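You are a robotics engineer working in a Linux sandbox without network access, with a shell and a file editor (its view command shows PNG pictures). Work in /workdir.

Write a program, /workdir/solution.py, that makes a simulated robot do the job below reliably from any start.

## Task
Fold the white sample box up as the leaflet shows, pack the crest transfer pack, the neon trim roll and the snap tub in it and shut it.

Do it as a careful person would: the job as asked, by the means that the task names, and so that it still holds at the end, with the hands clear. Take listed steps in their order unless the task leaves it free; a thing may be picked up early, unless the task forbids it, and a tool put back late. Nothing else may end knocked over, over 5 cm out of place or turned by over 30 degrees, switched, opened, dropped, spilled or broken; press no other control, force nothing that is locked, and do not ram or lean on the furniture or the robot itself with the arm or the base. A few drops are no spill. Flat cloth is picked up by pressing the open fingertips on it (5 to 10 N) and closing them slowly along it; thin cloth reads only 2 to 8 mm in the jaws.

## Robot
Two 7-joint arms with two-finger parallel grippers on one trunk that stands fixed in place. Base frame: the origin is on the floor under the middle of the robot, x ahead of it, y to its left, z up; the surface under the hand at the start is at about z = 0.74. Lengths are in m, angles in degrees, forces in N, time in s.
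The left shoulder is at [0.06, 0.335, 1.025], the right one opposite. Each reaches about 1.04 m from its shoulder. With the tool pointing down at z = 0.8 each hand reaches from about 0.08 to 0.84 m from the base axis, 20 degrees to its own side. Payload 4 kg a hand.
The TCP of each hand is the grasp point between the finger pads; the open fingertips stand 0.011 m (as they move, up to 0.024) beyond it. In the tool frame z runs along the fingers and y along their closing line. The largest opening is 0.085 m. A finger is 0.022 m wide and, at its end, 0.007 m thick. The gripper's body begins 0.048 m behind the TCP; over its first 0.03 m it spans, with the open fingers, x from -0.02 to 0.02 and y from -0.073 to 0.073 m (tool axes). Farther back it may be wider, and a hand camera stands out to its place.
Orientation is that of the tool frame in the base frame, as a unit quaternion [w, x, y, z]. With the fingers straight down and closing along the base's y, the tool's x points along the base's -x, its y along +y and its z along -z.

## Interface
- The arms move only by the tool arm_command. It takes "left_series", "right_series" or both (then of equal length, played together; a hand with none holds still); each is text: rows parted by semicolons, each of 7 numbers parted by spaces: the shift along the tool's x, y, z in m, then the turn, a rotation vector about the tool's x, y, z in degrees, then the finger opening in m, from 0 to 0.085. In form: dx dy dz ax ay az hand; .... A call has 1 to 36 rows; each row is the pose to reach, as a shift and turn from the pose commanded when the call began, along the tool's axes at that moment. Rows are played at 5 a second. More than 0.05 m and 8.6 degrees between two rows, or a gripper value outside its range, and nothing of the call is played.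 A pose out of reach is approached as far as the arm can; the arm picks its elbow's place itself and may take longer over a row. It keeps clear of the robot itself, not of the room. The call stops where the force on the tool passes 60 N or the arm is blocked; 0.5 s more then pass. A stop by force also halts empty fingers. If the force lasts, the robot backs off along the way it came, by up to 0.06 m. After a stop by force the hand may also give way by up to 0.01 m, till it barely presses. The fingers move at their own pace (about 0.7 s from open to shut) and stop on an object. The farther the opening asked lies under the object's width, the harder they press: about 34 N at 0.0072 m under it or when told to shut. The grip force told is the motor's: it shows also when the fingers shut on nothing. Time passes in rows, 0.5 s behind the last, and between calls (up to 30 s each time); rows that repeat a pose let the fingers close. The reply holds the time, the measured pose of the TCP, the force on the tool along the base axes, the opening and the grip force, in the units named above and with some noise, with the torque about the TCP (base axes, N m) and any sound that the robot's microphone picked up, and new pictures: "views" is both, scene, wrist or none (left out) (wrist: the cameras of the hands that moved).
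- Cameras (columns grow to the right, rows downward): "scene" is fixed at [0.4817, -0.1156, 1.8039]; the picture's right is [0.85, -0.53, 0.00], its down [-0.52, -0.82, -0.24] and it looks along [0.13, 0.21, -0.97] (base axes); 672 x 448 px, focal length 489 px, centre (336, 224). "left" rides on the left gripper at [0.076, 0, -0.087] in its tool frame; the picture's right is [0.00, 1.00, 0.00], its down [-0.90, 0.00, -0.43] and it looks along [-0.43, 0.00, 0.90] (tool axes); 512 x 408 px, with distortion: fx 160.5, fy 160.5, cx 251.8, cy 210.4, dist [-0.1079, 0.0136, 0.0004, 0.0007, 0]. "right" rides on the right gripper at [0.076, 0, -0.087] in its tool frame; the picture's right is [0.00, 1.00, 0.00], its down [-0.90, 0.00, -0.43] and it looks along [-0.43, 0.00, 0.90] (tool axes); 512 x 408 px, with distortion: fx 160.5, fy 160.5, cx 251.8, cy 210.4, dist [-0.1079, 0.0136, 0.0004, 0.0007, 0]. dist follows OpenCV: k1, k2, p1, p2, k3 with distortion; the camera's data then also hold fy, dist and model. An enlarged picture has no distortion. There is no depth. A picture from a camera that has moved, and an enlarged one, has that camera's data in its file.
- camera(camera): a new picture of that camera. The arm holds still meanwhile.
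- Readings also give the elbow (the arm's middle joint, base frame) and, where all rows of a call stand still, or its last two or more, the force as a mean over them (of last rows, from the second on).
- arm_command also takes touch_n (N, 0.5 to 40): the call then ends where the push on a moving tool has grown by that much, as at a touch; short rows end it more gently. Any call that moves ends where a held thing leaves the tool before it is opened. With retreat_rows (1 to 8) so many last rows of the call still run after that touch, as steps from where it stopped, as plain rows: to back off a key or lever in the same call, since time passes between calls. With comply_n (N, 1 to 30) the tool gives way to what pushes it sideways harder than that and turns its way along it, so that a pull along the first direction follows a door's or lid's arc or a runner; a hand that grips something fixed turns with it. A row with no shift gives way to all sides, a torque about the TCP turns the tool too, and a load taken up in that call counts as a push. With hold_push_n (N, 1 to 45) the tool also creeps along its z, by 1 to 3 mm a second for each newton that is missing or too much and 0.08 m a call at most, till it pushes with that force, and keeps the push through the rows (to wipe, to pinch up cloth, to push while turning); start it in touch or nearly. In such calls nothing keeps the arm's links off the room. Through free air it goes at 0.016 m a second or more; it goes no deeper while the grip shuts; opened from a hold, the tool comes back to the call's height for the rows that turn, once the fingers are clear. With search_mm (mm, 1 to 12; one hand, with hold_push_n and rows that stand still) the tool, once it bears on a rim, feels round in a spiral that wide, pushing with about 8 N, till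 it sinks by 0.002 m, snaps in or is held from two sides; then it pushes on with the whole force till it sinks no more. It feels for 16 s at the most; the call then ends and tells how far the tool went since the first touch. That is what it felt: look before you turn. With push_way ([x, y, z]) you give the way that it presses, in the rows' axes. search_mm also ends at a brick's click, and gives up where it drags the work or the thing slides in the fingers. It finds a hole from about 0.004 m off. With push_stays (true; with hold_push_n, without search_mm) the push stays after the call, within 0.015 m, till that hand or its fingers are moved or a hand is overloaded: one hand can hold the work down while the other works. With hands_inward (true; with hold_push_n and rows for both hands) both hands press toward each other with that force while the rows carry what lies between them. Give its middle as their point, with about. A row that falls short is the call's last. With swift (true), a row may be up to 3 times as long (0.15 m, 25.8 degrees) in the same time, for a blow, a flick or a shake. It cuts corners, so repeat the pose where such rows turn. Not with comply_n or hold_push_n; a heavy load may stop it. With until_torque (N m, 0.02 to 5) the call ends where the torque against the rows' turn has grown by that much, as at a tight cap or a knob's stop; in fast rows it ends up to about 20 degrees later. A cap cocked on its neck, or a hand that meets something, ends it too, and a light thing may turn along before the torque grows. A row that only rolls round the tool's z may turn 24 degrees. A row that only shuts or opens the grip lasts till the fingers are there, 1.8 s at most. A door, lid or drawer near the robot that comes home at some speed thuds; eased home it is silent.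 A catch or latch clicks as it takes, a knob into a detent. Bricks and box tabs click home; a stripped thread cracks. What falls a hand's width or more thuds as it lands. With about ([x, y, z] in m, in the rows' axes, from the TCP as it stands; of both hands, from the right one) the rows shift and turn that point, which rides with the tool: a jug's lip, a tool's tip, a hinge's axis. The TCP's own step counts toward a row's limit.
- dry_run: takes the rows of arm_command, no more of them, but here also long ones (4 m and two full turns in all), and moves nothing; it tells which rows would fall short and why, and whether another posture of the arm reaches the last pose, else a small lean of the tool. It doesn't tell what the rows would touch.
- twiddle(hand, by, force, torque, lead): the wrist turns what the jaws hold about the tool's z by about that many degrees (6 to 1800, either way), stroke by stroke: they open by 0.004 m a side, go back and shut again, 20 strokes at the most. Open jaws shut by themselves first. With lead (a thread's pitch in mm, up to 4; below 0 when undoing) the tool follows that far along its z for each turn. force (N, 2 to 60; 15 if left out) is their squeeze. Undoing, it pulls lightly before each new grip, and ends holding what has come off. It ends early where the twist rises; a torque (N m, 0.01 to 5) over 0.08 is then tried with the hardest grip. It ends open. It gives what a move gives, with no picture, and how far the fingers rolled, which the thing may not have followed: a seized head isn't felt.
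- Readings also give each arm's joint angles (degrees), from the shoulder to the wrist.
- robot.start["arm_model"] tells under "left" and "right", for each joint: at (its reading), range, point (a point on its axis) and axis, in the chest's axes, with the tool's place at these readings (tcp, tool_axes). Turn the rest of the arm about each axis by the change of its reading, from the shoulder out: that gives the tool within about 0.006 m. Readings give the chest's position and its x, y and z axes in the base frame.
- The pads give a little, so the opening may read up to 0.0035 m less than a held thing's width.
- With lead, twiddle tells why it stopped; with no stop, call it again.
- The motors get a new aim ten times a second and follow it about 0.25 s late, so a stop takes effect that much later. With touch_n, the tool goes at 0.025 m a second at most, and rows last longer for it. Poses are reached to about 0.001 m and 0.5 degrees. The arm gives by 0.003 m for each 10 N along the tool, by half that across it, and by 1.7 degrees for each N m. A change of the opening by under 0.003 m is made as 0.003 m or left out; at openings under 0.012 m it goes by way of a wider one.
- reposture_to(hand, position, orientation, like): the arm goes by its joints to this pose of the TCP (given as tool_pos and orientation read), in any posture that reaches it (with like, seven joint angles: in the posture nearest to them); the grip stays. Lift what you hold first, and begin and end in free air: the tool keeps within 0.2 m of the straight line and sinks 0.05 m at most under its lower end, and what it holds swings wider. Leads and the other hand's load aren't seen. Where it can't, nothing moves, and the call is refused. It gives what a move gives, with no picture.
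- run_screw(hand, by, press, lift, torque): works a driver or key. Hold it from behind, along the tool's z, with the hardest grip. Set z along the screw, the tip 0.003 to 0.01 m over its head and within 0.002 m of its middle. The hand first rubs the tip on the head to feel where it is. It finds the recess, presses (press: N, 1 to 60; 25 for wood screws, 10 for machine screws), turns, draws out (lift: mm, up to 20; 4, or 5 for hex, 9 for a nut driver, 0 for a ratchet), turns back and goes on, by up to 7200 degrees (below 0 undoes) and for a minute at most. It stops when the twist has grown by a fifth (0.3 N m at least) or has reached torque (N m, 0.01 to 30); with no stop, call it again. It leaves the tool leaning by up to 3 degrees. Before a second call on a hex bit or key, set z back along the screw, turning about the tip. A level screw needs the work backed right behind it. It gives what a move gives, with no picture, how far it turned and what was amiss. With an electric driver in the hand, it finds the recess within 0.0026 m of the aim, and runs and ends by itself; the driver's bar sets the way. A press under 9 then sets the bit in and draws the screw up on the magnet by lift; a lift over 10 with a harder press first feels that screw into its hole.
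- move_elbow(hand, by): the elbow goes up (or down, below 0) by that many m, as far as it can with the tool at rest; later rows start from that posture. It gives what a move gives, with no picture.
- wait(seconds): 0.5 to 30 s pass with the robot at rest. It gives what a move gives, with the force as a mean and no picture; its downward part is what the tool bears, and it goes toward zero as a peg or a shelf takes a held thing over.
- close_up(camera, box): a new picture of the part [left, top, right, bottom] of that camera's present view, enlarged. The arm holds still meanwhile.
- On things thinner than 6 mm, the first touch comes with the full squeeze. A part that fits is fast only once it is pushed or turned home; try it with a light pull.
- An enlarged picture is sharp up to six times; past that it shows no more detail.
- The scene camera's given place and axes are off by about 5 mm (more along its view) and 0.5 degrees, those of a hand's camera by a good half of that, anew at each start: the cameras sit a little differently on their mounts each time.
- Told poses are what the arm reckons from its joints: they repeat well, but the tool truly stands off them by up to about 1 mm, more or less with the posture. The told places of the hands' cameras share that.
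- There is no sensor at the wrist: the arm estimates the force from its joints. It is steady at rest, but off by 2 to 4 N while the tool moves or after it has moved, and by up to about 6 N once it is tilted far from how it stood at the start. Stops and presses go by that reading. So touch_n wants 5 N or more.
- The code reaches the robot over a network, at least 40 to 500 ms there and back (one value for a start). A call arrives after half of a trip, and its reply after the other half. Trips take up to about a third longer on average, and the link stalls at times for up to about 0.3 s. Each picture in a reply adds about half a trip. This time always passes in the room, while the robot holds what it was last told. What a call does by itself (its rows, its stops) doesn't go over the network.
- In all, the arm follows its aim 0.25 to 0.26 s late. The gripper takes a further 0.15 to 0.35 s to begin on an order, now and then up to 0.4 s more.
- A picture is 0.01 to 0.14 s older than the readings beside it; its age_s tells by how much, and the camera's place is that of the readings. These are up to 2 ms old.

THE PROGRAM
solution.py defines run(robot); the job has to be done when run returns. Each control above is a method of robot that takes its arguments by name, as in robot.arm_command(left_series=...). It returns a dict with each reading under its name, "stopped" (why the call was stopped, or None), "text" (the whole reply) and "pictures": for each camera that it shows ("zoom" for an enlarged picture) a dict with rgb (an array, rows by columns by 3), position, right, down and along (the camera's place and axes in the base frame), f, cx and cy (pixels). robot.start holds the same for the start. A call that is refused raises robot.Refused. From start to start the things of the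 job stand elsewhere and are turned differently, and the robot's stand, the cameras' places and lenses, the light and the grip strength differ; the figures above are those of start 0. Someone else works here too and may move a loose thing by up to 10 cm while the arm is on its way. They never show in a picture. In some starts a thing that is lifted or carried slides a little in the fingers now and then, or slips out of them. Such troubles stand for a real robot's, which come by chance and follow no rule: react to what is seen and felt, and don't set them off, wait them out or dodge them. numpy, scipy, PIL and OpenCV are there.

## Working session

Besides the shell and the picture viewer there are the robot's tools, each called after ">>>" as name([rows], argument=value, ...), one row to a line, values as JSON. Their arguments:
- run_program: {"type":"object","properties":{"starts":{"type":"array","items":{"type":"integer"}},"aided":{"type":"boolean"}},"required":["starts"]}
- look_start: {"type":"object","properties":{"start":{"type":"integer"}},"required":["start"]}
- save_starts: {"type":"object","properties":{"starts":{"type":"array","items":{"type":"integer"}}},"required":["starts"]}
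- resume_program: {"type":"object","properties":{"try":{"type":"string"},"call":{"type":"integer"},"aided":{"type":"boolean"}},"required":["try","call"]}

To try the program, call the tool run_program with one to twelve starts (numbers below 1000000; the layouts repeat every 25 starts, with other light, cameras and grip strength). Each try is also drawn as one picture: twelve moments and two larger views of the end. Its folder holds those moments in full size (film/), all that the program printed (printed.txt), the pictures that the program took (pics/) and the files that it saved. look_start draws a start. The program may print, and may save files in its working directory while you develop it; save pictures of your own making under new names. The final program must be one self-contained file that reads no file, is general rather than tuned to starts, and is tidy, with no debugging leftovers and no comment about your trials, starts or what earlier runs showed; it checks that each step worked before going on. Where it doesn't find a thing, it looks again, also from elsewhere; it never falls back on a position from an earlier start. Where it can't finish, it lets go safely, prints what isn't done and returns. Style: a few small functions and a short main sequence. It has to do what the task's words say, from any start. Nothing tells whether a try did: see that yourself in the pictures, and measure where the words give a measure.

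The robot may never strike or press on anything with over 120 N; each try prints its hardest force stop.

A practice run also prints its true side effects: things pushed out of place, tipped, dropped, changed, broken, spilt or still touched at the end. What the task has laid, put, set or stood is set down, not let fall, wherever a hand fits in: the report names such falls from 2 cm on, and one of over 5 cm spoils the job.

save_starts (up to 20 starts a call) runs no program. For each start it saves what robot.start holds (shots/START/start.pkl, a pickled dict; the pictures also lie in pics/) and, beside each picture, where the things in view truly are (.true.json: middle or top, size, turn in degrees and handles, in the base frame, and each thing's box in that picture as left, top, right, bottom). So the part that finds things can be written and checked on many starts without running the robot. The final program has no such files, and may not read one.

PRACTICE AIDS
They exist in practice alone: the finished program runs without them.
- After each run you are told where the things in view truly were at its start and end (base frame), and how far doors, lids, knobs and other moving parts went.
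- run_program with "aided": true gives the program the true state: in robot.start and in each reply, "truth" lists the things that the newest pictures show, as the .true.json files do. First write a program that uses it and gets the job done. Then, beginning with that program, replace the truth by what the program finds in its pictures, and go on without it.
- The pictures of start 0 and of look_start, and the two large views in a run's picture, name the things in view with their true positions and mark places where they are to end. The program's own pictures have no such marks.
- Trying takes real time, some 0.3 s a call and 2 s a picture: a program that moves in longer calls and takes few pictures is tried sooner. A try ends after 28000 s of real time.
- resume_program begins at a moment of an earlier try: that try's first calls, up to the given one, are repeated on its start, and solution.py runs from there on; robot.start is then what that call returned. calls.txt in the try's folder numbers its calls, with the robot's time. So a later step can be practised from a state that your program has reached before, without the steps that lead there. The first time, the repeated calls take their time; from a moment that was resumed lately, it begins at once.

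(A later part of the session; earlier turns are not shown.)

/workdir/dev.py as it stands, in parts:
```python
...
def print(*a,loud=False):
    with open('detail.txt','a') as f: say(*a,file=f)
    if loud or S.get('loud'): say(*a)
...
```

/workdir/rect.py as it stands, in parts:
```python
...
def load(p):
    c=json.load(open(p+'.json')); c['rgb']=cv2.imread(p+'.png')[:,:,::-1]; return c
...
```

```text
start 103: the program ran to its end; ended at 705 s after 257 calls; force stops 0; side effects: none; picture: runs/091_start103/film.png
truly, at the start (base frame, m): white sample box middle [0.624, -0.032, 0.741], turned -10.0 degrees; crest transfer pack middle [0.802, 0.441, 0.751], turned -87.0 degrees; white sample box inside top [0.624, -0.03, 0.743], turned -10.0 degrees; neon trim roll middle [0.698, -0.383, 0.752], turned -7.0 degrees; snap tub middle [0.505, -0.323, 0.755], turned -106.0 degrees; white sample box left lid wing middle [0.56, 0.192, 0.741], turned to 0.0 degrees (shut 90.0, open 0.0); white sample box left back ear middle [0.532, 0.091, 0.741], turned to 0.0 degrees (shut 90.0, open 0.0); white sample box lid middle [0.658, 0.172, 0.741], turned to 0.0 degrees (shut 90.0, open 0.0); white sample box lid flap middle [0.674, 0.266, 0.741], turned to 0.0 degrees (shut 90.0, open 0.0); white sample box back wall middle [0.641, 0.073, 0.741], turned to -0.0 degrees (shut 90.0, open 0.0); white sample box inner wall middle [0.597, -0.189, 0.741], turned to 0.0 degrees (shut 90.0, open 0.0); white sample box left front ear middle [0.497, -0.119, 0.741], turned to -0.0 degrees (shut 90.0, open 0.0); white sample box wall top middle [0.601, -0.163, 0.741], turned to -0.0 degrees (shut 90.0, open 0.0); white sample box left side middle [0.514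, -0.013, 0.741], turned to 0.0 degrees (shut 90.0, open 0.0); white sample box front wall middle [0.606, -0.136, 0.741], turned to -0.0 degrees (shut 90.0, open 0.0); white sample box right lid wing middle [0.758, 0.158, 0.741], turned to 0.0 degrees (shut 90.0, open 0.0)
truly, at the end (base frame, m): white sample box inside top [0.55, -0.054, 0.743], turned -2.0 degrees; white sample box wall top middle [0.547, -0.134, 0.79], turned to 90.3 degrees (shut 90.0, open 0.0); white sample box front wall middle [0.546, -0.137, 0.766], turned to 89.4 degrees (shut 90.0, open 0.0); white sample box inner wall middle [0.547, -0.13, 0.766], turned to 88.9 degrees (shut 90.0, open 0.0); white sample box lid flap middle [0.547, -0.125, 0.771], turned to 87.3 degrees (shut 90.0, open 0.0); white sample box lid middle [0.55, -0.048, 0.79], turned to 92.2 degrees (shut 90.0, open 0.0); white sample box left lid wing middle [0.469, -0.048, 0.772], turned to 92.1 degrees (shut 90.0, open 0.0); white sample box right lid wing middle [0.631, -0.054, 0.772], turned to 91.7 degrees (shut 90.0, open 0.0); white sample box left side middle [0.463, -0.052, 0.766], turned to 89.3 degrees (shut 90.0, open 0.0); white sample box right side middle [0.636, -0.059, 0.766], turned to 89.2 degrees (shut 90.0, open 0.0); white sample box back wall middle [0.553, 0.027, 0.766], turned to 87.3 degrees (shut 90.0, open 0.0); white sample box right back ear middle [0.612, 0.021, 0.766], turned to 89.4 degrees (shut 90.0, open 0.0)
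truly, parts that move: white sample box left lid wing turns from 90 (shut) to 0 (open) degrees: 0 at the start, 0 to 156.2 on the way, 92.1 at the end; white sample box left back ear turns from 90 (shut) to 0 (open) degrees: 0 at the start, -28.7 to 151.5 on the way, 89.4 at the end; white sample box lid turns from 90 (shut) to 0 (open) degrees: 0 at the start, 0 to 92.2 on the way, 92.2 at the end; white sample box lid flap turns from 90 (shut) to 0 (open) degrees: 0 at the start, 0 to 98 on the way, 87.3 at the end; white sample box back wall turns from 90 (shut) to 0 (open) degrees: -0 at the start, -0.1 to 90.5 on the way, 87.3 at the end; white sample box inner wall turns from 90 (shut) to 0 (open) degrees: 0 at the start, -1.3 to 108.4 on the way, 88.9 at the end; white sample box left front ear turns from 90 (shut) to 0 (open) degrees: -0 at the start, -28.7 to 153.7 on the way, 89.6 at the end; white sample box wall top turns from 90 (shut) to 0 (open) degrees: -0 at the start, -0 to 97.2 on the way, 90.3 at the end
The box is folded, packed and shut.

start 105: the program ran to its end; ended at 672 s after 244 calls; force stops 0; side effects: none; picture: runs/091_start105/film.png
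truly, at the start (base frame, m): white sample box middle [0.605, -0.087, 0.741], turned -14.0 degrees; crest transfer pack middle [0.805, 0.371, 0.751], turned 87.0 degrees; white sample box inside top [0.606, -0.085, 0.743], turned -14.0 degrees; neon trim roll middle [0.701, -0.373, 0.752], turned -72.0 degrees; snap tub middle [0.568, -0.292, 0.755], turned 94.0 degrees; white sample box left lid wing middle [0.558, 0.14, 0.741], turned to 0.0 degrees (shut 90.0, open 0.0); white sample box left back ear middle [0.523, 0.042, 0.741], turned to 0.0 degrees (shut 90.0, open 0.0); white sample box lid middle [0.655, 0.113, 0.741], turned to 0.0 degrees (shut 90.0, open 0.0); white sample box back wall middle [0.631, 0.016, 0.741], turned to -0.0 degrees (shut 90.0, open 0.0); white sample box left side middle [0.498, -0.061, 0.741], turned to 0.0 degrees (shut 90.0, open 0.0); white sample box inner wall middle [0.567, -0.242, 0.741], turned to 0.0 degrees (shut 90.0, open 0.0); white sample box left front ear middle [0.472, -0.165, 0.741], turned to -0.0 degrees (shut 90.0, open 0.0); white sample box lid flap middle [0.678, 0.206, 0.741], turned to 0.0 degrees (shut 90.0, open 0.0); white sample box wall top middle [0.573, -0.216, 0.741], turned to -0.0 degrees (shut 90.0, open 0.0); white sample box front wall middle [0.58, -0.19, 0.741], turned to -0.0 degrees (shut 90.0, open 0.0); white sample box right lid wing middle [0.753, 0.092, 0.741], turned to 0.0 degrees (shut 90.0, open 0.0)
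truly, at the end (base frame, m): white sample box middle [0.556, -0.051, 0.741], turned -1.0 degrees; white sample box inside top [0.557, -0.049, 0.743], turned -1.0 degrees; white sample box wall top middle [0.555, -0.13, 0.79], turned to 90.0 degrees (shut 90.0, open 0.0); white sample box front wall middle [0.555, -0.133, 0.766], turned to 89.4 degrees (shut 90.0, open 0.0); white sample box lid flap middle [0.555, -0.121, 0.772], turned to 87.5 degrees (shut 90.0, open 0.0); white sample box inner wall middle [0.555, -0.126, 0.766], turned to 89.2 degrees (shut 90.0, open 0.0); white sample box lid middle [0.557, -0.044, 0.79], turned to 91.9 degrees (shut 90.0, open 0.0); white sample box right lid wing middle [0.638, -0.048, 0.772], turned to 91.6 degrees (shut 90.0, open 0.0); white sample box left lid wing middle [0.475, -0.046, 0.772], turned to 92.8 degrees (shut 90.0, open 0.0); white sample box right side middle [0.643, -0.052, 0.766], turned to 89.3 degrees (shut 90.0, open 0.0); white sample box left side middle [0.47, -0.05, 0.766], turned to 89.3 degrees (shut 90.0, open 0.0); white sample box back wall middle [0.558, 0.032, 0.766], turned to 87.3 degrees (shut 90.0, open 0.0); white sample box right back ear middle [0.617, 0.027, 0.766], turned to 89.4 degrees (shut 90.0, open 0.0)
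truly, parts that move: white sample box left lid wing turns from 90 (shut) to 0 (open) degrees: 0 at the start, 0 to 157.2 on the way, 92.8 at the end; white sample box left back ear turns from 90 (shut) to 0 (open) degrees: 0 at the start, -28.9 to 152.6 on the way, 89.4 at the end; white sample box lid turns from 90 (shut) to 0 (open) degrees: 0 at the start, -0.1 to 91.9 on the way, 91.9 at the end; white sample box back wall turns from 90 (shut) to 0 (open) degrees: -0 at the start, -0.1 to 90.5 on the way, 87.3 at the end; white sample box left side turns from 90 (shut) to 0 (open) degrees: 0 at the start, -0.1 to 147 on the way, 89.3 at the end; white sample box inner wall turns from 90 (shut) to 0 (open) degrees: 0 at the start, 0 to 107.7 on the way, 89.2 at the end; white sample box left front ear turns from 90 (shut) to 0 (open) degrees: -0 at the start, -28.9 to 152.8 on the way, 89.6 at the end; white sample box lid flap turns from 90 (shut) to 0 (open) degrees: 0 at the start, 0 to 103.2 on the way, 87.5 at the end
The box is folded, packed and shut.

start 107: the program ran to its end; ended at 695 s after 266 calls; force stops 0; side effects: none; picture: runs/091_start107/film.png
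truly, at the start (base frame, m): white sample box middle [0.663, -0.025, 0.741], turned 3.0 degrees; crest transfer pack middle [0.701, 0.414, 0.751], turned 136.0 degrees; white sample box inside top [0.663, -0.024, 0.743], turned 3.0 degrees; neon trim roll middle [0.551, -0.286, 0.752], turned 45.0 degrees; snap tub middle [0.726, -0.388, 0.755], turned -143.0 degrees; white sample box left lid wing middle [0.551, 0.178, 0.741], turned to 0.0 degrees (shut 90.0, open 0.0); white sample box left back ear middle [0.547, 0.074, 0.741], turned to 0.0 degrees (shut 90.0, open 0.0); white sample box lid middle [0.652, 0.181, 0.741], turned to 0.0 degrees (shut 90.0, open 0.0); white sample box lid flap middle [0.647, 0.276, 0.741], turned to 0.0 degrees (shut 90.0, open 0.0); white sample box back wall middle [0.657, 0.08, 0.741], turned to -0.0 degrees (shut 90.0, open 0.0); white sample box left front ear middle [0.558, -0.139, 0.741], turned to -0.0 degrees (shut 90.0, open 0.0); white sample box left side middle [0.552, -0.031, 0.741], turned to 0.0 degrees (shut 90.0, open 0.0); white sample box inner wall middle [0.671, -0.185, 0.741], turned to 0.0 degrees (shut 90.0, open 0.0); white sample box right lid wing middle [0.752, 0.189, 0.741], turned to 0.0 degrees (shut 90.0, open 0.0); white sample box wall top middle [0.67, -0.158, 0.741], turned to -0.0 degrees (shut 90.0, open 0.0); white sample box front wall middle [0.669, -0.131, 0.741], turned to -0.0 degrees (shut 90.0, open 0.0)
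truly, at the end (base frame, m): white sample box middle [0.562, -0.057, 0.741], turned 1.0 degrees; white sample box wall top middle [0.563, -0.136, 0.79], turned to 89.9 degrees (shut 90.0, open 0.0); white sample box front wall middle [0.563, -0.139, 0.766], turned to 89.4 degrees (shut 90.0, open 0.0); white sample box lid flap middle [0.563, -0.128, 0.772], turned to 87.6 degrees (shut 90.0, open 0.0); white sample box inner wall middle [0.563, -0.132, 0.766], turned to 89.2 degrees (shut 90.0, open 0.0); white sample box lid middle [0.561, -0.05, 0.791], turned to 91.9 degrees (shut 90.0, open 0.0); white sample box right lid wing middle [0.643, -0.052, 0.772], turned to 91.1 degrees (shut 90.0, open 0.0); white sample box left lid wing middle [0.48, -0.055, 0.772], turned to 92.1 degrees (shut 90.0, open 0.0); white sample box right side middle [0.648, -0.056, 0.766], turned to 89.2 degrees (shut 90.0, open 0.0); white sample box left side middle [0.475, -0.059, 0.766], turned to 89.2 degrees (shut 90.0, open 0.0); white sample box back wall middle [0.56, 0.025, 0.766], turned to 87.3 degrees (shut 90.0, open 0.0); white sample box right back ear middle [0.62, 0.022, 0.766], turned to 89.4 degrees (shut 90.0, open 0.0); leaflet middle [0.932, 0.122, 0.873], turned -94.0 degrees
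truly, parts that move: white sample box left lid wing turns from 90 (shut) to 0 (open) degrees: 0 at the start, 0 to 156.2 on the way, 92.1 at the end; white sample box left back ear turns from 90 (shut) to 0 (open) degrees: 0 at the start, -30.8 to 151.2 on the way, 89.4 at the end; white sample box lid turns from 90 (shut) to 0 (open) degrees: 0 at the start, -0.1 to 91.9 on the way, 91.9 at the end; white sample box lid flap turns from 90 (shut) to 0 (open) degrees: 0 at the start, 0 to 100.2 on the way, 87.6 at the end; white sample box back wall turns from 90 (shut) to 0 (open) degrees: -0 at the start, -0.1 to 90.5 on the way, 87.3 at the end; white sample box left front ear turns from 90 (shut) to 0 (open) degrees: -0 at the start, -30.9 to 156.1 on the way, 89.6 at the end; white sample box left side turns from 90 (shut) to 0 (open) degrees: 0 at the start, -0.1 to 147.4 on the way, 89.2 at the end; white sample box inner wall turns from 90 (shut) to 0 (open) degrees: 0 at the start, 0 to 109.2 on the way, 89.2 at the end
The box is folded, packed and shut.

start 108: the program ran to its end; ended at 690 s after 274 calls; force stops 0; side effects: none; picture: runs/091_start108/film.png
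truly, at the start (base frame, m): white sample box middle [0.666, 0.034, 0.741], turned 8.0 degrees; crest transfer pack middle [0.814, 0.363, 0.751], turned -126.0 degrees; white sample box inside top [0.666, 0.036, 0.743], turned 8.0 degrees; neon trim roll middle [0.779, -0.227, 0.752], turned 66.0 degrees; snap tub middle [0.548, -0.215, 0.755], turned 140.0 degrees; white sample box left lid wing middle [0.538, 0.228, 0.741], turned to 0.0 degrees (shut 90.0, open 0.0); white sample box left back ear middle [0.542, 0.123, 0.741], turned to 0.0 degrees (shut 90.0, open 0.0); white sample box lid middle [0.638, 0.239, 0.741], turned to 0.0 degrees (shut 90.0, open 0.0); white sample box back wall middle [0.652, 0.139, 0.741], turned to -0.0 degrees (shut 90.0, open 0.0); white sample box lid flap middle [0.625, 0.334, 0.741], turned to 0.0 degrees (shut 90.0, open 0.0); white sample box left side middle [0.556, 0.019, 0.741], turned to 0.0 degrees (shut 90.0, open 0.0); white sample box right lid wing middle [0.737, 0.255, 0.741], turned to 0.0 degrees (shut 90.0, open 0.0); white sample box left front ear middle [0.571, -0.087, 0.741], turned to -0.0 degrees (shut 90.0, open 0.0); white sample box right back ear middle [0.761, 0.153, 0.741], turned to 0.0 degrees (shut 90.0, open 0.0); white sample box inner wall middle [0.688, -0.124, 0.741], turned to 0.0 degrees (shut 90.0, open 0.0); white sample box wall top middle [0.684, -0.098, 0.741], turned to -0.0 degrees (shut 90.0, open 0.0)
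truly, at the end (base frame, m): white sample box middle [0.558, -0.054, 0.741], turned 1.0 degrees; white sample box inside top [0.558, -0.052, 0.743], turned 1.0 degrees; white sample box wall top middle [0.56, -0.133, 0.789], turned to 93.4 degrees (shut 90.0, open 0.0); white sample box front wall middle [0.56, -0.136, 0.766], turned to 89.4 degrees (shut 90.0, open 0.0); white sample box inner wall middle [0.56, -0.129, 0.765], turned to 85.8 degrees (shut 90.0, open 0.0); white sample box lid flap middle [0.559, -0.124, 0.77], turned to 87.1 degrees (shut 90.0, open 0.0); white sample box lid middle [0.558, -0.047, 0.79], turned to 92.4 degrees (shut 90.0, open 0.0); white sample box right lid wing middle [0.639, -0.049, 0.771], turned to 94.0 degrees (shut 90.0, open 0.0); white sample box right side middle [0.645, -0.053, 0.766], turned to 89.6 degrees (shut 90.0, open 0.0); white sample box left side middle [0.472, -0.055, 0.766], turned to 89.6 degrees (shut 90.0, open 0.0); white sample box back wall middle [0.557, 0.029, 0.766], turned to 87.4 degrees (shut 90.0, open 0.0); white sample box right back ear middle [0.617, 0.025, 0.766], turned to 89.4 degrees (shut 90.0, open 0.0)
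truly, parts that move: white sample box left lid wing turns from 90 (shut) to 0 (open) degrees: 0 at the start, -0.1 to 161.5 on the way, 95.3 at the end; white sample box left back ear turns from 90 (shut) to 0 (open) degrees: 0 at the start, -31.7 to 149.8 on the way, 89.4 at the end; white sample box lid turns from 90 (shut) to 0 (open) degrees: 0 at the start, -0.1 to 92.4 on the way, 92.4 at the end; white sample box back wall turns from 90 (shut) to 0 (open) degrees: -0 at the start, -0.1 to 90.5 on the way, 87.4 at the end; white sample box lid flap turns from 90 (shut) to 0 (open) degrees: 0 at the start, 0 to 102 on the way, 87.1 at the end; white sample box left side turns from 90 (shut) to 0 (open) degrees: 0 at the start, -0.1 to 147.6 on the way, 89.6 at the end; white sample box right lid wing turns from 90 (shut) to 0 (open) degrees: 0 at the start, 0 to 159.4 on the way, 94 at the end; white sample box left front ear turns from 90 (shut) to 0 (open) degrees: -0 at the start, -31.7 to 158.7 on the way, 89.6 at the end
The box is folded, packed and shut.

start 109: the program ran to its end; ended at 644 s after 254 calls; force stops 0; side effects: none; picture: runs/091_start109/film.png
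truly, at the start (base frame, m): white sample box middle [0.649, 0.011, 0.741], turned 20.0 degrees; crest transfer pack middle [0.638, 0.383, 0.751], turned 71.0 degrees; white sample box inside top [0.648, 0.013, 0.743], turned 20.0 degrees; neon trim roll middle [0.581, -0.228, 0.752], turned 89.0 degrees; snap tub middle [0.71, -0.21, 0.755], turned 3.0 degrees; white sample box left lid wing middle [0.482, 0.172, 0.741], turned to 0.0 degrees (shut 90.0, open 0.0); white sample box lid middle [0.577, 0.204, 0.741], turned to 0.0 degrees (shut 90.0, open 0.0); white sample box left back ear middle [0.509, 0.071, 0.741], turned to 0.0 degrees (shut 90.0, open 0.0); white sample box back wall middle [0.612, 0.11, 0.741], turned to -0.0 degrees (shut 90.0, open 0.0); white sample box lid flap middle [0.543, 0.294, 0.741], turned to 0.0 degrees (shut 90.0, open 0.0); white sample box right lid wing middle [0.67, 0.242, 0.741], turned to 0.0 degrees (shut 90.0, open 0.0); white sample box right back ear middle [0.716, 0.148, 0.741], turned to 0.0 degrees (shut 90.0, open 0.0); white sample box left side middle [0.545, -0.028, 0.741], turned to 0.0 degrees (shut 90.0, open 0.0); white sample box left front ear middle [0.583, -0.128, 0.741], turned to -0.0 degrees (shut 90.0, open 0.0); white sample box right side middle [0.753, 0.05, 0.741], turned to 0.0 degrees (shut 90.0, open 0.0); white sample box front wall middle [0.686, -0.088, 0.741], turned to -0.0 degrees (shut 90.0, open 0.0)
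truly, at the end (base frame, m): white sample box middle [0.557, -0.057, 0.741], turned 1.0 degrees; white sample box inside top [0.557, -0.055, 0.743], turned 1.0 degrees; white sample box wall top middle [0.558, -0.136, 0.789], turned to 93.9 degrees (shut 90.0, open 0.0); white sample box front wall middle [0.558, -0.139, 0.766], turned to 89.4 degrees (shut 90.0, open 0.0); white sample box inner wall middle [0.558, -0.132, 0.765], turned to 85.2 degrees (shut 90.0, open 0.0); white sample box lid flap middle [0.558, -0.127, 0.769], turned to 86.5 degrees (shut 90.0, open 0.0); white sample box lid middle [0.557, -0.05, 0.789], turned to 93.1 degrees (shut 90.0, open 0.0); white sample box right lid wing middle [0.638, -0.052, 0.77], turned to 92.6 degrees (shut 90.0, open 0.0); white sample box right side middle [0.644, -0.056, 0.766], turned to 89.7 degrees (shut 90.0, open 0.0); white sample box left lid wing middle [0.476, -0.054, 0.77], turned to 93.5 degrees (shut 90.0, open 0.0); white sample box left side middle [0.47, -0.058, 0.766], turned to 89.7 degrees (shut 90.0, open 0.0); white sample box back wall middle [0.556, 0.026, 0.766], turned to 87.4 degrees (shut 90.0, open 0.0); white sample box right back ear middle [0.615, 0.022, 0.766], turned to 89.4 degrees (shut 90.0, open 0.0)
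truly, parts that move: white sample box left lid wing turns from 90 (shut) to 0 (open) degrees: 0 at the start, -0.1 to 158.7 on the way, 93.5 at the end; white sample box lid turns from 90 (shut) to 0 (open) degrees: 0 at the start, 0 to 93.1 on the way, 93.1 at the end; white sample box left back ear turns from 90 (shut) to 0 (open) degrees: 0 at the start, -32.5 to 150.9 on the way, 89.4 at the end; white sample box back wall turns from 90 (shut) to 0 (open) degrees: -0 at the start, -0.4 to 90.5 on the way, 87.4 at the end; white sample box lid flap turns from 90 (shut) to 0 (open) degrees: 0 at the start, 0 to 102.4 on the way, 86.5 at the end; white sample box right lid wing turns from 90 (shut) to 0 (open) degrees: 0 at the start, 0 to 157.2 on the way, 92.6 at the end; white sample box right back ear turns from 90 (shut) to 0 (open) degrees: 0 at the start, -23.1 to 151.6 on the way, 89.4 at the end; white sample box left side turns from 90 (shut) to 0 (open) degrees: 0 at the start, -0.2 to 147.8 on the way, 89.7 at the end
The box is folded, packed and shut.

start 112: the program ran to its end; ended at 776 s after 256 calls; force stops 0; side effects: none; picture: runs/091_start112/film.png
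truly, at the start (base frame, m): white sample box middle [0.636, -0.099, 0.741], turned 27.0 degrees; crest transfer pack middle [0.848, 0.213, 0.751], turned -66.0 degrees; white sample box inside top [0.635, -0.098, 0.743], turned 27.0 degrees; neon trim roll middle [0.772, -0.321, 0.752], turned 28.0 degrees; snap tub middle [0.617, -0.335, 0.755], turned 152.0 degrees; white sample box lid flap middle [0.497, 0.169, 0.741], turned to 0.0 degrees (shut 90.0, open 0.0); white sample box lid middle [0.541, 0.084, 0.741], turned to -0.0 degrees (shut 90.0, open 0.0); white sample box right lid wing middle [0.629, 0.133, 0.741], turned to 0.0 degrees (shut 90.0, open 0.0); white sample box left lid wing middle [0.451, 0.041, 0.741], turned to 0.0 degrees (shut 90.0, open 0.0); white sample box back wall middle [0.588, -0.005, 0.741], turned to -0.0 degrees (shut 90.0, open 0.0); white sample box right back ear middle [0.686, 0.045, 0.741], turned to 0.0 degrees (shut 90.0, open 0.0); white sample box left back ear middle [0.49, -0.056, 0.741], turned to 0.0 degrees (shut 90.0, open 0.0); white sample box left front ear middle [0.587, -0.245, 0.741], turned to -0.0 degrees (shut 90.0, open 0.0); white sample box left side middle [0.538, -0.15, 0.741], turned to 0.0 degrees (shut 90.0, open 0.0); white sample box right side middle [0.734, -0.048, 0.741], turned to 0.0 degrees (shut 90.0, open 0.0); white sample box front wall middle [0.685, -0.193, 0.741], turned to -0.0 degrees (shut 90.0, open 0.0)
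truly, at the end (base frame, m): white sample box middle [0.553, -0.059, 0.741], turned 0.0 degrees; white sample box inside top [0.553, -0.057, 0.743], turned 0.0 degrees; white sample box wall top middle [0.553, -0.138, 0.79], turned to 90.4 degrees (shut 90.0, open 0.0); white sample box front wall middle [0.553, -0.141, 0.766], turned to 89.4 degrees (shut 90.0, open 0.0); white sample box lid flap middle [0.553, -0.129, 0.771], turned to 87.4 degrees (shut 90.0, open 0.0); white sample box lid middle [0.553, -0.052, 0.79], turned to 92.1 degrees (shut 90.0, open 0.0); white sample box right lid wing middle [0.635, -0.055, 0.772], turned to 90.0 degrees (shut 90.0, open 0.0); white sample box right side middle [0.639, -0.059, 0.766], turned to 89.2 degrees (shut 90.0, open 0.0); white sample box left side middle [0.466, -0.06, 0.766], turned to 89.3 degrees (shut 90.0, open 0.0); white sample box back wall middle [0.552, 0.024, 0.766], turned to 87.3 degrees (shut 90.0, open 0.0); white sample box right back ear middle [0.612, 0.02, 0.766], turned to 89.4 degrees (shut 90.0, open 0.0)
truly, parts that move: white sample box lid flap turns from 90 (shut) to 0 (open) degrees: 0 at the start, 0 to 99.6 on the way, 87.4 at the end; white sample box lid turns from 90 (shut) to 0 (open) degrees: -0 at the start, -0.1 to 92.1 on the way, 92.1 at the end; white sample box right lid wing turns from 90 (shut) to 0 (open) degrees: 0 at the start, 0 to 152.1 on the way, 90 at the end; white sample box left lid wing turns from 90 (shut) to 0 (open) degrees: 0 at the start, -0.2 to 157.4 on the way, 93 at the end; white sample box back wall turns from 90 (shut) to 0 (open) degrees: -0 at the start, -0.1 to 90.5 on the way, 87.3 at the end; white sample box right back ear turns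 from 90 (shut) to 0 (open) degrees: 0 at the start, -22.9 to 150 on the way, 89.4 at the end; white sample box left back ear turns from 90 (shut) to 0 (open) degrees: 0 at the start, -27.9 to 151.4 on the way, 89.4 at the end; white sample box left front ear turns from 90 (shut) to 0 (open) degrees: -0 at the start, -27.9 to 155.6 on the way, 89.6 at the end
The box is folded, packed and shut.

start 114: the program ran to its end; ended at 622 s after 246 calls; force stops 0; side effects: none; picture: runs/091_start114/film.png
truly, at the start (base frame, m): white sample box middle [0.606, -0.034, 0.741], turned -27.0 degrees; crest transfer pack middle [0.766, 0.347, 0.751], turned -150.0 degrees; white sample box inside top [0.606, -0.033, 0.743], turned -27.0 degrees; neon trim roll middle [0.674, -0.323, 0.752], turned 136.0 degrees; snap tub middle [0.779, -0.311, 0.755], turned -48.0 degrees; white sample box inner wall middle [0.533, -0.177, 0.741], turned to 0.0 degrees (shut 90.0, open 0.0); white sample box wall top middle [0.545, -0.153, 0.741], turned to -0.0 degrees (shut 90.0, open 0.0); white sample box left lid wing middle [0.612, 0.198, 0.741], turned to 0.0 degrees (shut 90.0, open 0.0); white sample box left back ear middle [0.555, 0.109, 0.741], turned to 0.0 degrees (shut 90.0, open 0.0); white sample box front wall middle [0.557, -0.129, 0.741], turned to -0.0 degrees (shut 90.0, open 0.0); white sample box left front ear middle [0.458, -0.08, 0.741], turned to -0.0 degrees (shut 90.0, open 0.0); white sample box right front ear middle [0.655, -0.18, 0.741], turned to -0.0 degrees (shut 90.0, open 0.0); white sample box left side middle [0.507, 0.016, 0.741], turned to 0.0 degrees (shut 90.0, open 0.0); white sample box lid middle [0.7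, 0.149, 0.741], turned to 0.0 degrees (shut 90.0, open 0.0); white sample box back wall middle [0.654, 0.06, 0.741], turned to -0.0 degrees (shut 90.0, open 0.0); white sample box lid flap middle [0.743, 0.235, 0.741], turned to 0.0 degrees (shut 90.0, open 0.0)
truly, at the end (base frame, m): white sample box middle [0.553, -0.058, 0.741], turned -1.0 degrees; white sample box inside top [0.553, -0.056, 0.743], turned -1.0 degrees; white sample box wall top middle [0.552, -0.136, 0.789], turned to 91.7 degrees (shut 90.0, open 0.0); white sample box front wall middle [0.551, -0.139, 0.766], turned to 89.4 degrees (shut 90.0, open 0.0); white sample box inner wall middle [0.552, -0.132, 0.766], turned to 87.5 degrees (shut 90.0, open 0.0); white sample box lid flap middle [0.552, -0.128, 0.77], turned to 87.1 degrees (shut 90.0, open 0.0); white sample box lid middle [0.553, -0.05, 0.79], turned to 92.4 degrees (shut 90.0, open 0.0); white sample box right lid wing middle [0.634, -0.055, 0.771], turned to 91.1 degrees (shut 90.0, open 0.0); white sample box right side middle [0.639, -0.059, 0.766], turned to 89.4 degrees (shut 90.0, open 0.0); white sample box left lid wing middle [0.471, -0.052, 0.771], turned to 91.7 degrees (shut 90.0, open 0.0); white sample box left side middle [0.466, -0.056, 0.766], turned to 89.4 degrees (shut 90.0, open 0.0); white sample box back wall middle [0.554, 0.025, 0.766], turned to 87.3 degrees (shut 90.0, open 0.0); white sample box right back ear middle [0.614, 0.02, 0.766], turned to 89.4 degrees (shut 90.0, open 0.0); leaflet middle [0.944, 0.138, 0.873], turned -95.0 degrees
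truly, parts that move: white sample box inner wall turns from 90 (shut) to 0 (open) degrees: 0 at the start, 0 to 109 on the way, 87.5 at the end; white sample box wall top turns from 90 (shut) to 0 (open) degrees: -0 at the start, -0 to 97.3 on the way, 91.7 at the end; white sample box left lid wing turns from 90 (shut) to 0 (open) degrees: 0 at the start, 0 to 155.7 on the way, 91.7 at the end; white sample box left back ear turns from 90 (shut) to 0 (open) degrees: 0 at the start, -27.9 to 151 on the way, 89.4 at the end; white sample box front wall turns from 90 (shut) to 0 (open) degrees: -0 at the start, -0 to 90.6 on the way, 89.4 at the end; white sample box left front ear turns from 90 (shut) to 0 (open) degrees: -0 at the start, -27.9 to 155.4 on the way, 89.6 at the end; white sample box right front ear turns from 90 (shut) to 0 (open) degrees: -0 at the start, -24.1 to 150.2 on the way, 89.6 at the end; white sample box left side turns from 90 (shut) to 0 (open) degrees: 0 at the start, -0.1 to 146.6 on the way, 89.4 at the end
The box is folded, packed and shut.

start 119: the program ran to its end; ended at 636 s after 254 calls; force stops 0; side effects: none; picture: runs/091_start119/film.png
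truly, at the start (base frame, m): white sample box middle [0.659, 0.009, 0.741], turned 152.0 degrees; crest transfer pack middle [0.546, 0.398, 0.751], turned 75.0 degrees; white sample box inside top [0.658, 0.008, 0.743], turned 152.0 degrees; neon trim roll middle [0.514, -0.371, 0.752], turned 144.0 degrees; snap tub middle [0.637, -0.307, 0.755], turned -153.0 degrees; white sample box lid flap middle [0.517, -0.258, 0.741], turned to 0.0 degrees (shut 90.0, open 0.0); white sample box right front ear middle [0.612, 0.156, 0.741], turned to -0.0 degrees (shut 90.0, open 0.0); white sample box lid middle [0.562, -0.173, 0.741], turned to 0.0 degrees (shut 90.0, open 0.0); white sample box right lid wing middle [0.472, -0.129, 0.741], turned to 0.0 degrees (shut 90.0, open 0.0); white sample box right side middle [0.561, 0.061, 0.741], turned to 0.0 degrees (shut 90.0, open 0.0); white sample box left lid wing middle [0.649, -0.223, 0.741], turned to 0.0 degrees (shut 90.0, open 0.0); white sample box front wall middle [0.709, 0.102, 0.741], turned to -0.0 degrees (shut 90.0, open 0.0); white sample box wall top middle [0.721, 0.127, 0.741], turned to -0.0 degrees (shut 90.0, open 0.0); white sample box right back ear middle [0.512, -0.032, 0.741], turned to 0.0 degrees (shut 90.0, open 0.0); white sample box inner wall middle [0.734, 0.15, 0.741], turned to 0.0 degrees (shut 90.0, open 0.0); white sample box back wall middle [0.609, -0.084, 0.741], turned to -0.0 degrees (shut 90.0, open 0.0)
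truly, at the end (base frame, m): white sample box inside top [0.552, 0.059, 0.743], turned 179.0 degrees; white sample box wall top middle [0.553, 0.139, 0.789], turned to 91.4 degrees (shut 90.0, open 0.0); white sample box front wall middle [0.553, 0.142, 0.766], turned to 89.4 degrees (shut 90.0, open 0.0); white sample box lid flap middle [0.553, 0.131, 0.772], turned to 87.5 degrees (shut 90.0, open 0.0); white sample box inner wall middle [0.553, 0.135, 0.766], turned to 87.7 degrees (shut 90.0, open 0.0); white sample box lid middle [0.551, 0.053, 0.79], turned to 91.9 degrees (shut 90.0, open 0.0); white sample box right lid wing middle [0.47, 0.058, 0.772], turned to 92.8 degrees (shut 90.0, open 0.0); white sample box left lid wing middle [0.633, 0.055, 0.772], turned to 90.9 degrees (shut 90.0, open 0.0); white sample box right side middle [0.465, 0.062, 0.766], turned to 89.4 degrees (shut 90.0, open 0.0); white sample box left side middle [0.638, 0.059, 0.766], turned to 89.4 degrees (shut 90.0, open 0.0); white sample box back wall middle [0.55, -0.022, 0.766], turned to 87.3 degrees (shut 90.0, open 0.0)
truly, parts that move: white sample box lid flap turns from 90 (shut) to 0 (open) degrees: 0 at the start, 0 to 101.1 on the way, 87.5 at the end; white sample box right front ear turns from 90 (shut) to 0 (open) degrees: -0 at the start, -30.5 to 154.9 on the way, 89.6 at the end; white sample box lid turns from 90 (shut) to 0 (open) degrees: 0 at the start, 0 to 91.9 on the way, 91.9 at the end; white sample box right lid wing turns from 90 (shut) to 0 (open) degrees: 0 at the start, -0.3 to 157.7 on the way, 92.8 at the end; white sample box right side turns from 90 (shut) to 0 (open) degrees: 0 at the start, -0.3 to 147.3 on the way, 89.4 at the end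; white sample box left lid wing turns from 90 (shut) to 0 (open) degrees: 0 at the start, 0 to 154.4 on the way, 90.9 at the end; white sample box front wall turns from 90 (shut) to 0 (open) degrees: -0 at the start, -0 to 90.6 on the way, 89.4 at the end; white sample box wall top turns from 90 (shut) to 0 (open) degrees: -0 at the start, -0 to 97.4 on the way, 91.4 at the end
The box is folded, packed and shut.

start 120: the program ran to its end; ended at 644 s after 241 calls; force stops 0; side effects: none; picture: runs/091_start120/film.png
truly, at the start (base frame, m): white sample box middle [0.615, -0.127, 0.741], turned 29.0 degrees; crest transfer pack middle [0.666, 0.467, 0.751], turned 169.0 degrees; white sample box inside top [0.614, -0.125, 0.743], turned 29.0 degrees; neon trim roll middle [0.685, -0.43, 0.752], turned -124.0 degrees; snap tub middle [0.782, -0.342, 0.755], turned 78.0 degrees; white sample box lid middle [0.513, 0.053, 0.741], turned to -0.0 degrees (shut 90.0, open 0.0); white sample box right lid wing middle [0.599, 0.105, 0.741], turned to 0.0 degrees (shut 90.0, open 0.0); white sample box lid flap middle [0.466, 0.137, 0.741], turned to 0.0 degrees (shut 90.0, open 0.0); white sample box back wall middle [0.563, -0.035, 0.741], turned to -0.0 degrees (shut 90.0, open 0.0); white sample box left lid wing middle [0.424, 0.006, 0.741], turned to 0.0 degrees (shut 90.0, open 0.0); white sample box left front ear middle [0.571, -0.275, 0.741], turned to -0.0 degrees (shut 90.0, open 0.0); white sample box right back ear middle [0.659, 0.019, 0.741], turned to 0.0 degrees (shut 90.0, open 0.0); white sample box left back ear middle [0.467, -0.089, 0.741], turned to 0.0 degrees (shut 90.0, open 0.0); white sample box left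 side middle [0.518, -0.181, 0.741], turned to 0.0 degrees (shut 90.0, open 0.0); white sample box inner wall middle [0.693, -0.266, 0.741], turned to -0.0 degrees (shut 90.0, open 0.0); white sample box wall top middle [0.68, -0.243, 0.741], turned to -0.0 degrees (shut 90.0, open 0.0)
truly, at the end (base frame, m): white sample box middle [0.55, -0.059, 0.741], turned 3.0 degrees; white sample box inside top [0.55, -0.057, 0.743], turned 3.0 degrees; white sample box wall top middle [0.554, -0.138, 0.79], turned to 90.4 degrees (shut 90.0, open 0.0); white sample box front wall middle [0.554, -0.141, 0.766], turned to 89.4 degrees (shut 90.0, open 0.0); white sample box lid flap middle [0.554, -0.129, 0.772], turned to 87.7 degrees (shut 90.0, open 0.0); white sample box inner wall middle [0.554, -0.134, 0.766], turned to 88.7 degrees (shut 90.0, open 0.0); white sample box lid middle [0.55, -0.052, 0.791], turned to 91.8 degrees (shut 90.0, open 0.0); white sample box right lid wing middle [0.632, -0.051, 0.772], turned to 90.7 degrees (shut 90.0, open 0.0); white sample box left lid wing middle [0.469, -0.059, 0.772], turned to 91.2 degrees (shut 90.0, open 0.0); white sample box right side middle [0.637, -0.055, 0.766], turned to 89.3 degrees (shut 90.0, open 0.0); white sample box left side middle [0.464, -0.063, 0.766], turned to 89.3 degrees (shut 90.0, open 0.0); white sample box back wall middle [0.547, 0.024, 0.766], turned to 87.3 degrees (shut 90.0, open 0.0); white sample box right back ear middle [0.606, 0.022, 0.766], turned to 89.4 degrees (shut 90.0, open 0.0)
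truly, parts that move: white sample box lid turns from 90 (shut) to 0 (open) degrees: -0 at the start, -0.1 to 91.8 on the way, 91.8 at the end; white sample box right lid wing turns from 90 (shut) to 0 (open) degrees: 0 at the start, 0 to 154 on the way, 90.7 at the end; white sample box lid flap turns from 90 (shut) to 0 (open) degrees: 0 at the start, 0 to 102 on the way, 87.7 at the end; white sample box back wall turns from 90 (shut) to 0 (open) degrees: -0 at the start, -0.1 to 90.5 on the way, 87.3 at the end; white sample box left lid wing turns from 90 (shut) to 0 (open) degrees: 0 at the start, -0.8 to 154.9 on the way, 91.2 at the end; white sample box left front ear turns from 90 (shut) to 0 (open) degrees: -0 at the start, -31.9 to 158.1 on the way, 89.6 at the end; white sample box right back ear turns from 90 (shut) to 0 (open) degrees: 0 at the start, -22.7 to 149.1 on the way, 89.4 at the end; white sample box left back ear turns from 90 (shut) to 0 (open) degrees: 0 at the start, -31.8 to 152.3 on the way, 89.4 at the end
The box is folded, packed and shut.
```

```bash
cd /workdir; cmp solution.py runs/091_start98/solution.py && cmp solution.py prog.py && echo same; cat > chk91.py <<'E'
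import glob,cv2,json,numpy as np
S=[98,99,100,103,105,107,108,109,112,114,119,120]
tiles=[]
for s in S:
    F=sorted(f for f in glob.glob(f'runs/091_start{s}/pics/*.png') if 'scene' not in f)
    pair=[cv2.resize(cv2.imread(f)[70:250,166:346],(230,230),interpolation=cv2.INTER_CUBIC) for f in (F[-3],F[-2])]
    t=np.hstack(pair); cv2.putText(t,str(s),(4,20),0,.7,(0,255,255),2); tiles.append(t)
    seq=[]
    for f in F[10:]:
        j=json.load(open(f[:-4]+'.json')); p=np.array(j['position'])*1000
        if p[2]<950: seq.append('%s(%.0f,%.0f,%.0f)'%(f.split('_')[-1][0],*p))
    print(s,len(F),' '.join(seq))
cv2.imwrite('view/final91.png',np.vstack([np.hstack(tiles[i:i+3]) for i in range(0,12,3)]))
D=[]
for s in (107,114):
    F=sorted(glob.glob(f'runs/091_start{s}/film/*.png')); a,b=cv2.imread(F[0]),cv2.imread(F[-1])
    D.append(np.hstack([b,cv2.convertScaleAbs(cv2.absdiff(a,b),alpha=3)]))
cv2.imwrite('view/leaf91.png',cv2.resize(np.vstack(D),None,fx=.85,fy=.85))
E
OMP_NUM_THREADS=1 python3 chk91.py
```

```text
same
98 48 l(713,356,906) l(708,356,906) l(709,356,906) l(653,341,906) l(705,393,906) r(762,-277,907) r(763,-352,908) r(763,-352,908) l(706,391,906) l(569,133,916) r(764,-351,906) r(642,154,918) r(851,-298,923) r(804,-302,910) r(808,-304,910) r(643,94,918)
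99 44 r(859,-163,925) r(803,-419,908) r(808,-417,907) r(751,-312,908) r(809,-285,908) l(767,432,906) l(768,436,906) l(568,132,921) r(808,-417,908) r(638,154,918) r(809,-284,909) r(640,95,918)
100 44 r(654,-271,907) r(648,-269,907) r(654,-386,908) r(654,-386,908) l(624,485,907) l(635,483,907) l(513,-148,916) r(654,-386,908) r(588,-172,917) r(795,-339,908) r(790,-339,908) r(591,-113,918)
103 49 l(857,431,919) l(860,443,919) l(799,447,905) l(802,447,905) l(803,445,909) l(802,446,906) l(508,-128,916) r(773,-395,907) r(772,-388,907) r(581,-154,918) r(580,-326,908) r(580,-320,908) r(586,-94,919)
105 44 r(642,-286,908) r(667,-369,908) r(667,-369,908) l(858,353,919) l(862,366,920) l(800,366,906) l(803,365,906) l(516,-125,916) r(775,-376,907) r(592,-148,918) r(666,-368,908) r(594,-89,918)
107 50 r(622,-274,907) r(625,-277,907) r(640,-368,907) r(641,-358,907) r(642,-358,906) r(640,-370,907) l(748,492,907) l(754,470,906) l(523,-134,915) r(640,-368,907) r(600,-154,918) r(799,-391,908) r(753,-336,911) r(752,-336,908) r(600,-95,918)
108 52 r(624,-183,908) r(622,-196,908) r(687,-318,907) r(709,-319,908) l(854,341,924) l(853,334,925) l(787,326,906) l(792,325,906) l(523,-131,916) r(843,-212,915) r(843,-218,915) r(801,-218,908) r(802,-218,907) r(597,-151,918) r(708,-320,908) r(750,-354,909) r(598,-92,920)
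109 46 r(654,-214,907) r(697,-317,906) r(697,-317,906) r(782,-197,908) r(801,-285,908) r(801,-285,908) l(712,357,905) l(712,357,906) l(520,-132,916) r(697,-317,905) r(596,-153,917) r(802,-284,906) r(598,-93,918)
112 45 l(873,229,934) l(872,222,935) l(788,325,906) l(796,328,906) l(514,-135,923) r(838,-318,914) r(798,-318,907) r(588,-157,917) r(691,-335,908) r(590,-97,919)
114 42 l(798,293,913) l(805,280,906) l(513,-132,915) r(749,-323,906) r(588,-154,918) r(848,-310,914) r(813,-302,908) r(591,-97,918)
119 46 r(587,-379,907) r(590,-376,907) r(633,-438,907) r(633,-438,907) r(712,-305,908) r(709,-352,908) l(623,395,905) l(621,376,906) l(515,137,917) r(632,-437,906) r(588,158,917) r(709,-352,908) r(589,99,919)
120 43 l(671,552,905) l(682,544,906) l(515,-135,916) r(762,-436,907) r(760,-440,908) r(592,-153,917) r(849,-338,915) r(847,-341,916) r(798,-334,909) r(591,-95,919)
```

View /workdir/view/final91.png

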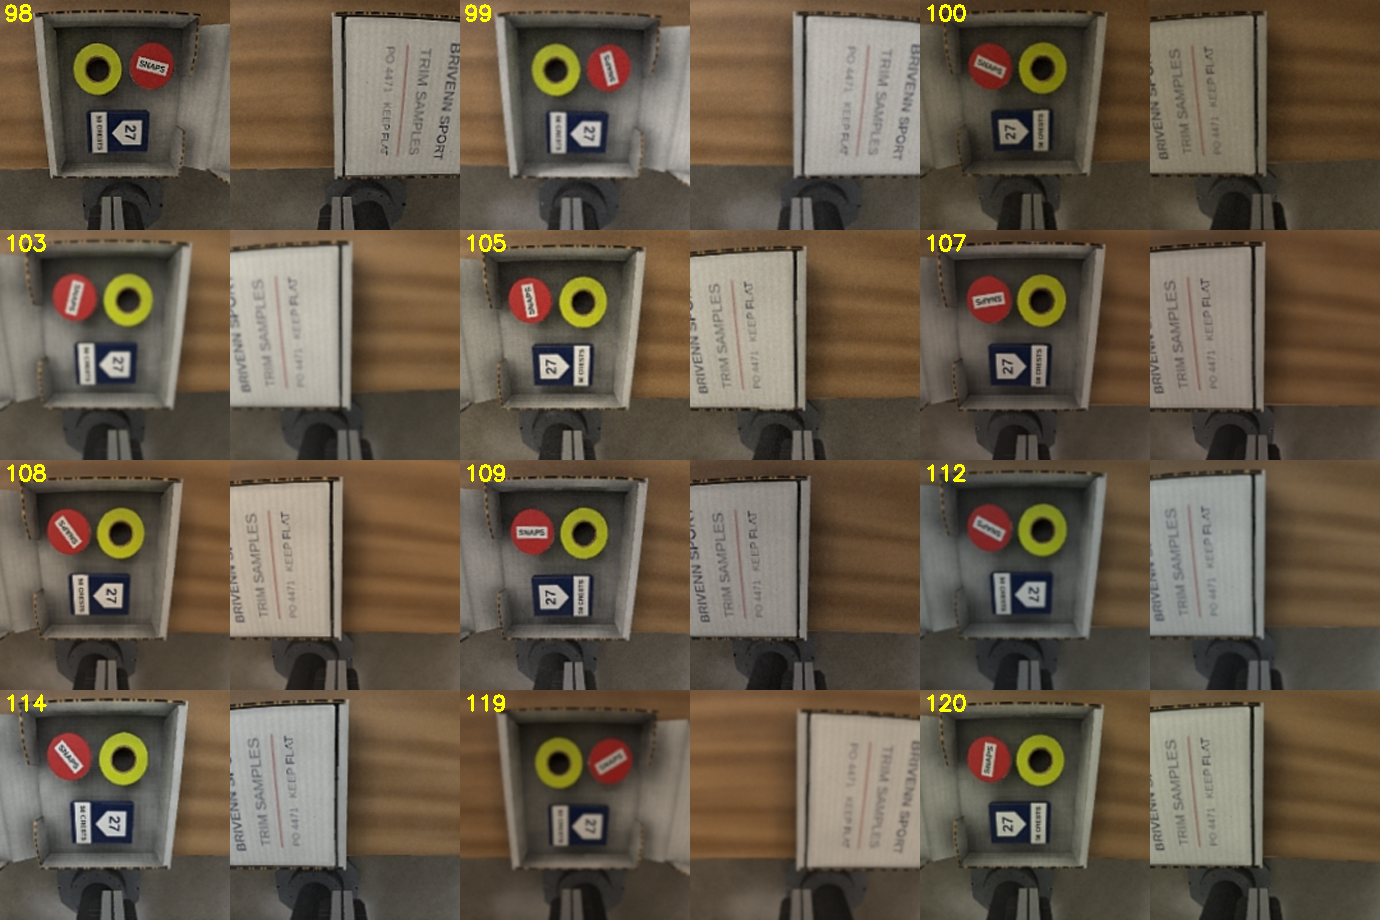

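View /workdir/view/leaf91.png

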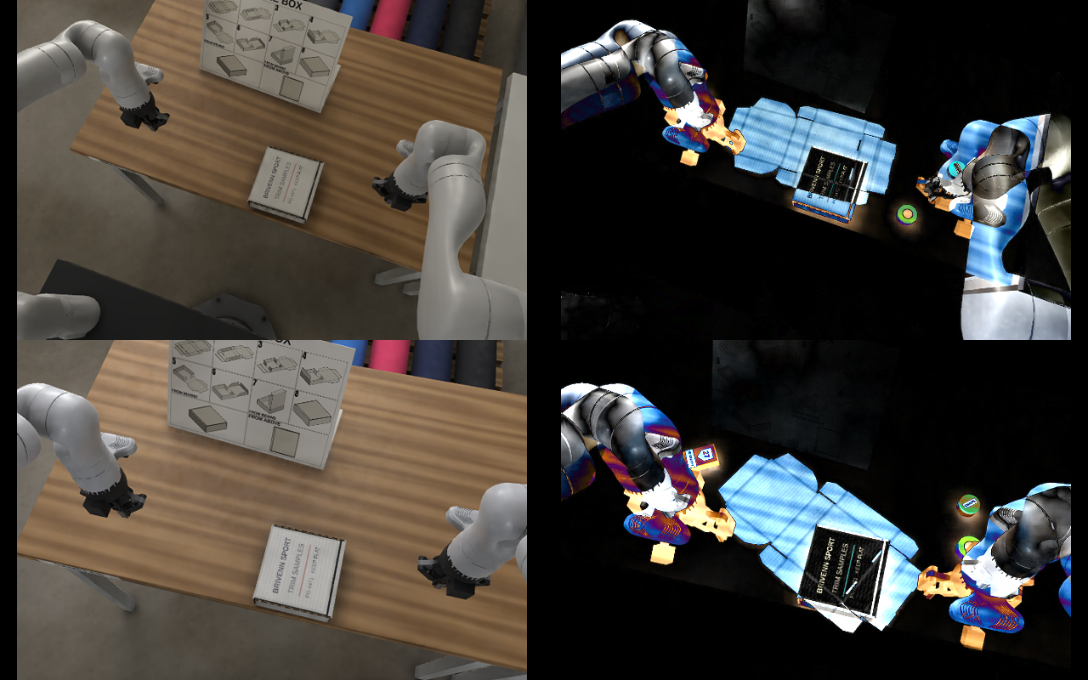

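```bash
cd /workdir && cat > chk91b.py <<'E'
import glob,cv2,json,numpy as np
rows=[]
for s in [98,99,100,103,105,107,108,109,112,114,119,120]:
    F=sorted(f for f in glob.glob(f'runs/091_start{s}/pics/*.png') if 'scene' not in f)[10:-3]
    Pz=[np.array(json.load(open(f[:-4]+'.json'))['position'])*1000 for f in F]
    print(s,''.join(f.split('_')[-1][0] if p[2]<950 else '.' for f,p in zip(F,Pz)))
    low=[f for f,p in zip(F,Pz) if p[2]<950]
    pick={103:[2,3,4,5,6,6],107:[1,2,5,11,12,13],108:[1,2,3,14,15,16]}.get(s)
    if pick:
        T=[]
        for i in pick:
            t=cv2.resize(cv2.imread(low[i])[70:330,126:386],(220,220)); cv2.putText(t,'%d #%s'%(s,low[i].split('/')[-1][:3]),(4,18),0,.55,(0,255,255),2); T.append(t)
        rows.append(np.hstack(T))
cv2.imwrite('view/slips91.png',np.vstack(rows))
E
OMP_NUM_THREADS=1 python3 chk91b.py; cmp solution.py runs/091_start120/solution.py && echo "solution.py is the tested file"; grep -nE "open\(|pickle|truth|sys\.|os\." solution.py
```

```text
98 lllllrrr...................llrrrrrr
99 rrrrr...................lllrrrr
100 rrrr...................lllrrrrr
103 .....................llll..lllrrrrrr
105 rrr...................lllllrrrr
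107 rrrrrr....................lllrrr..rrr
108 rrrr......................lllllrrrrrrrr
109 rrrrrr....................lllrrrr
112 ......................lllllrrrrr
114 .....................lllrrrrr
119 rrrrrr....................lllrrrr
120 ....................lllrrrrrrr
solution.py is the tested file
```

View /workdir/view/slips91.png

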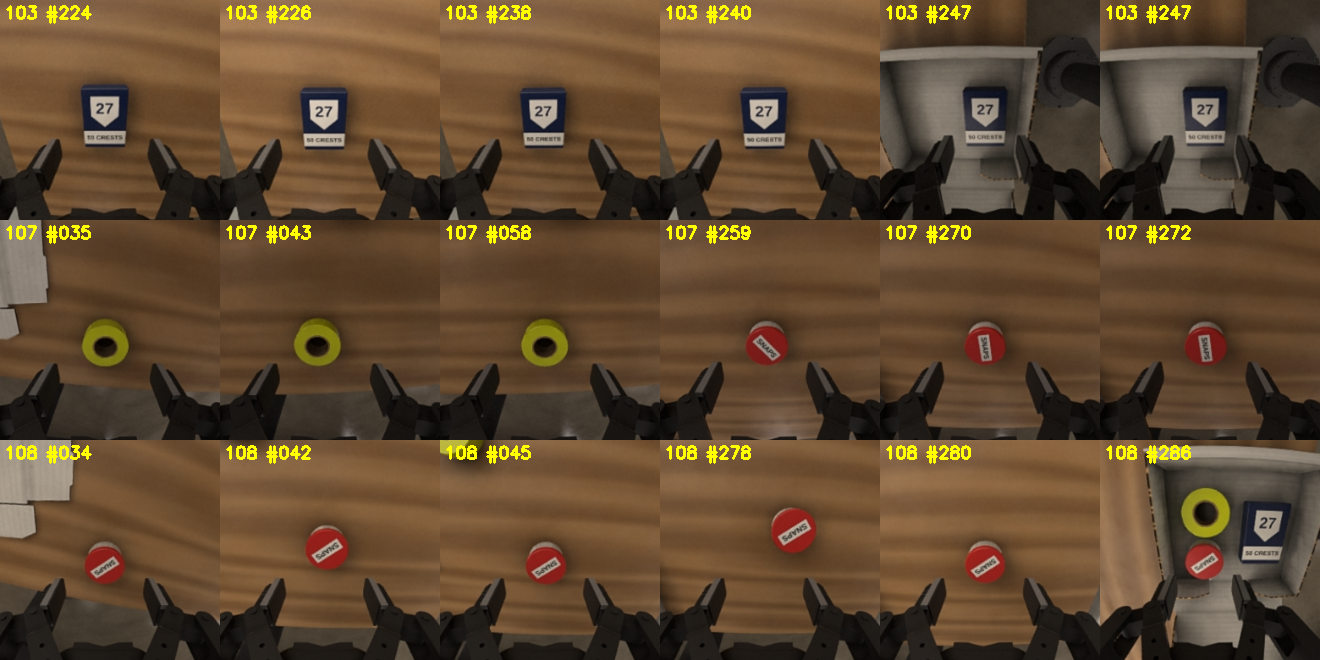

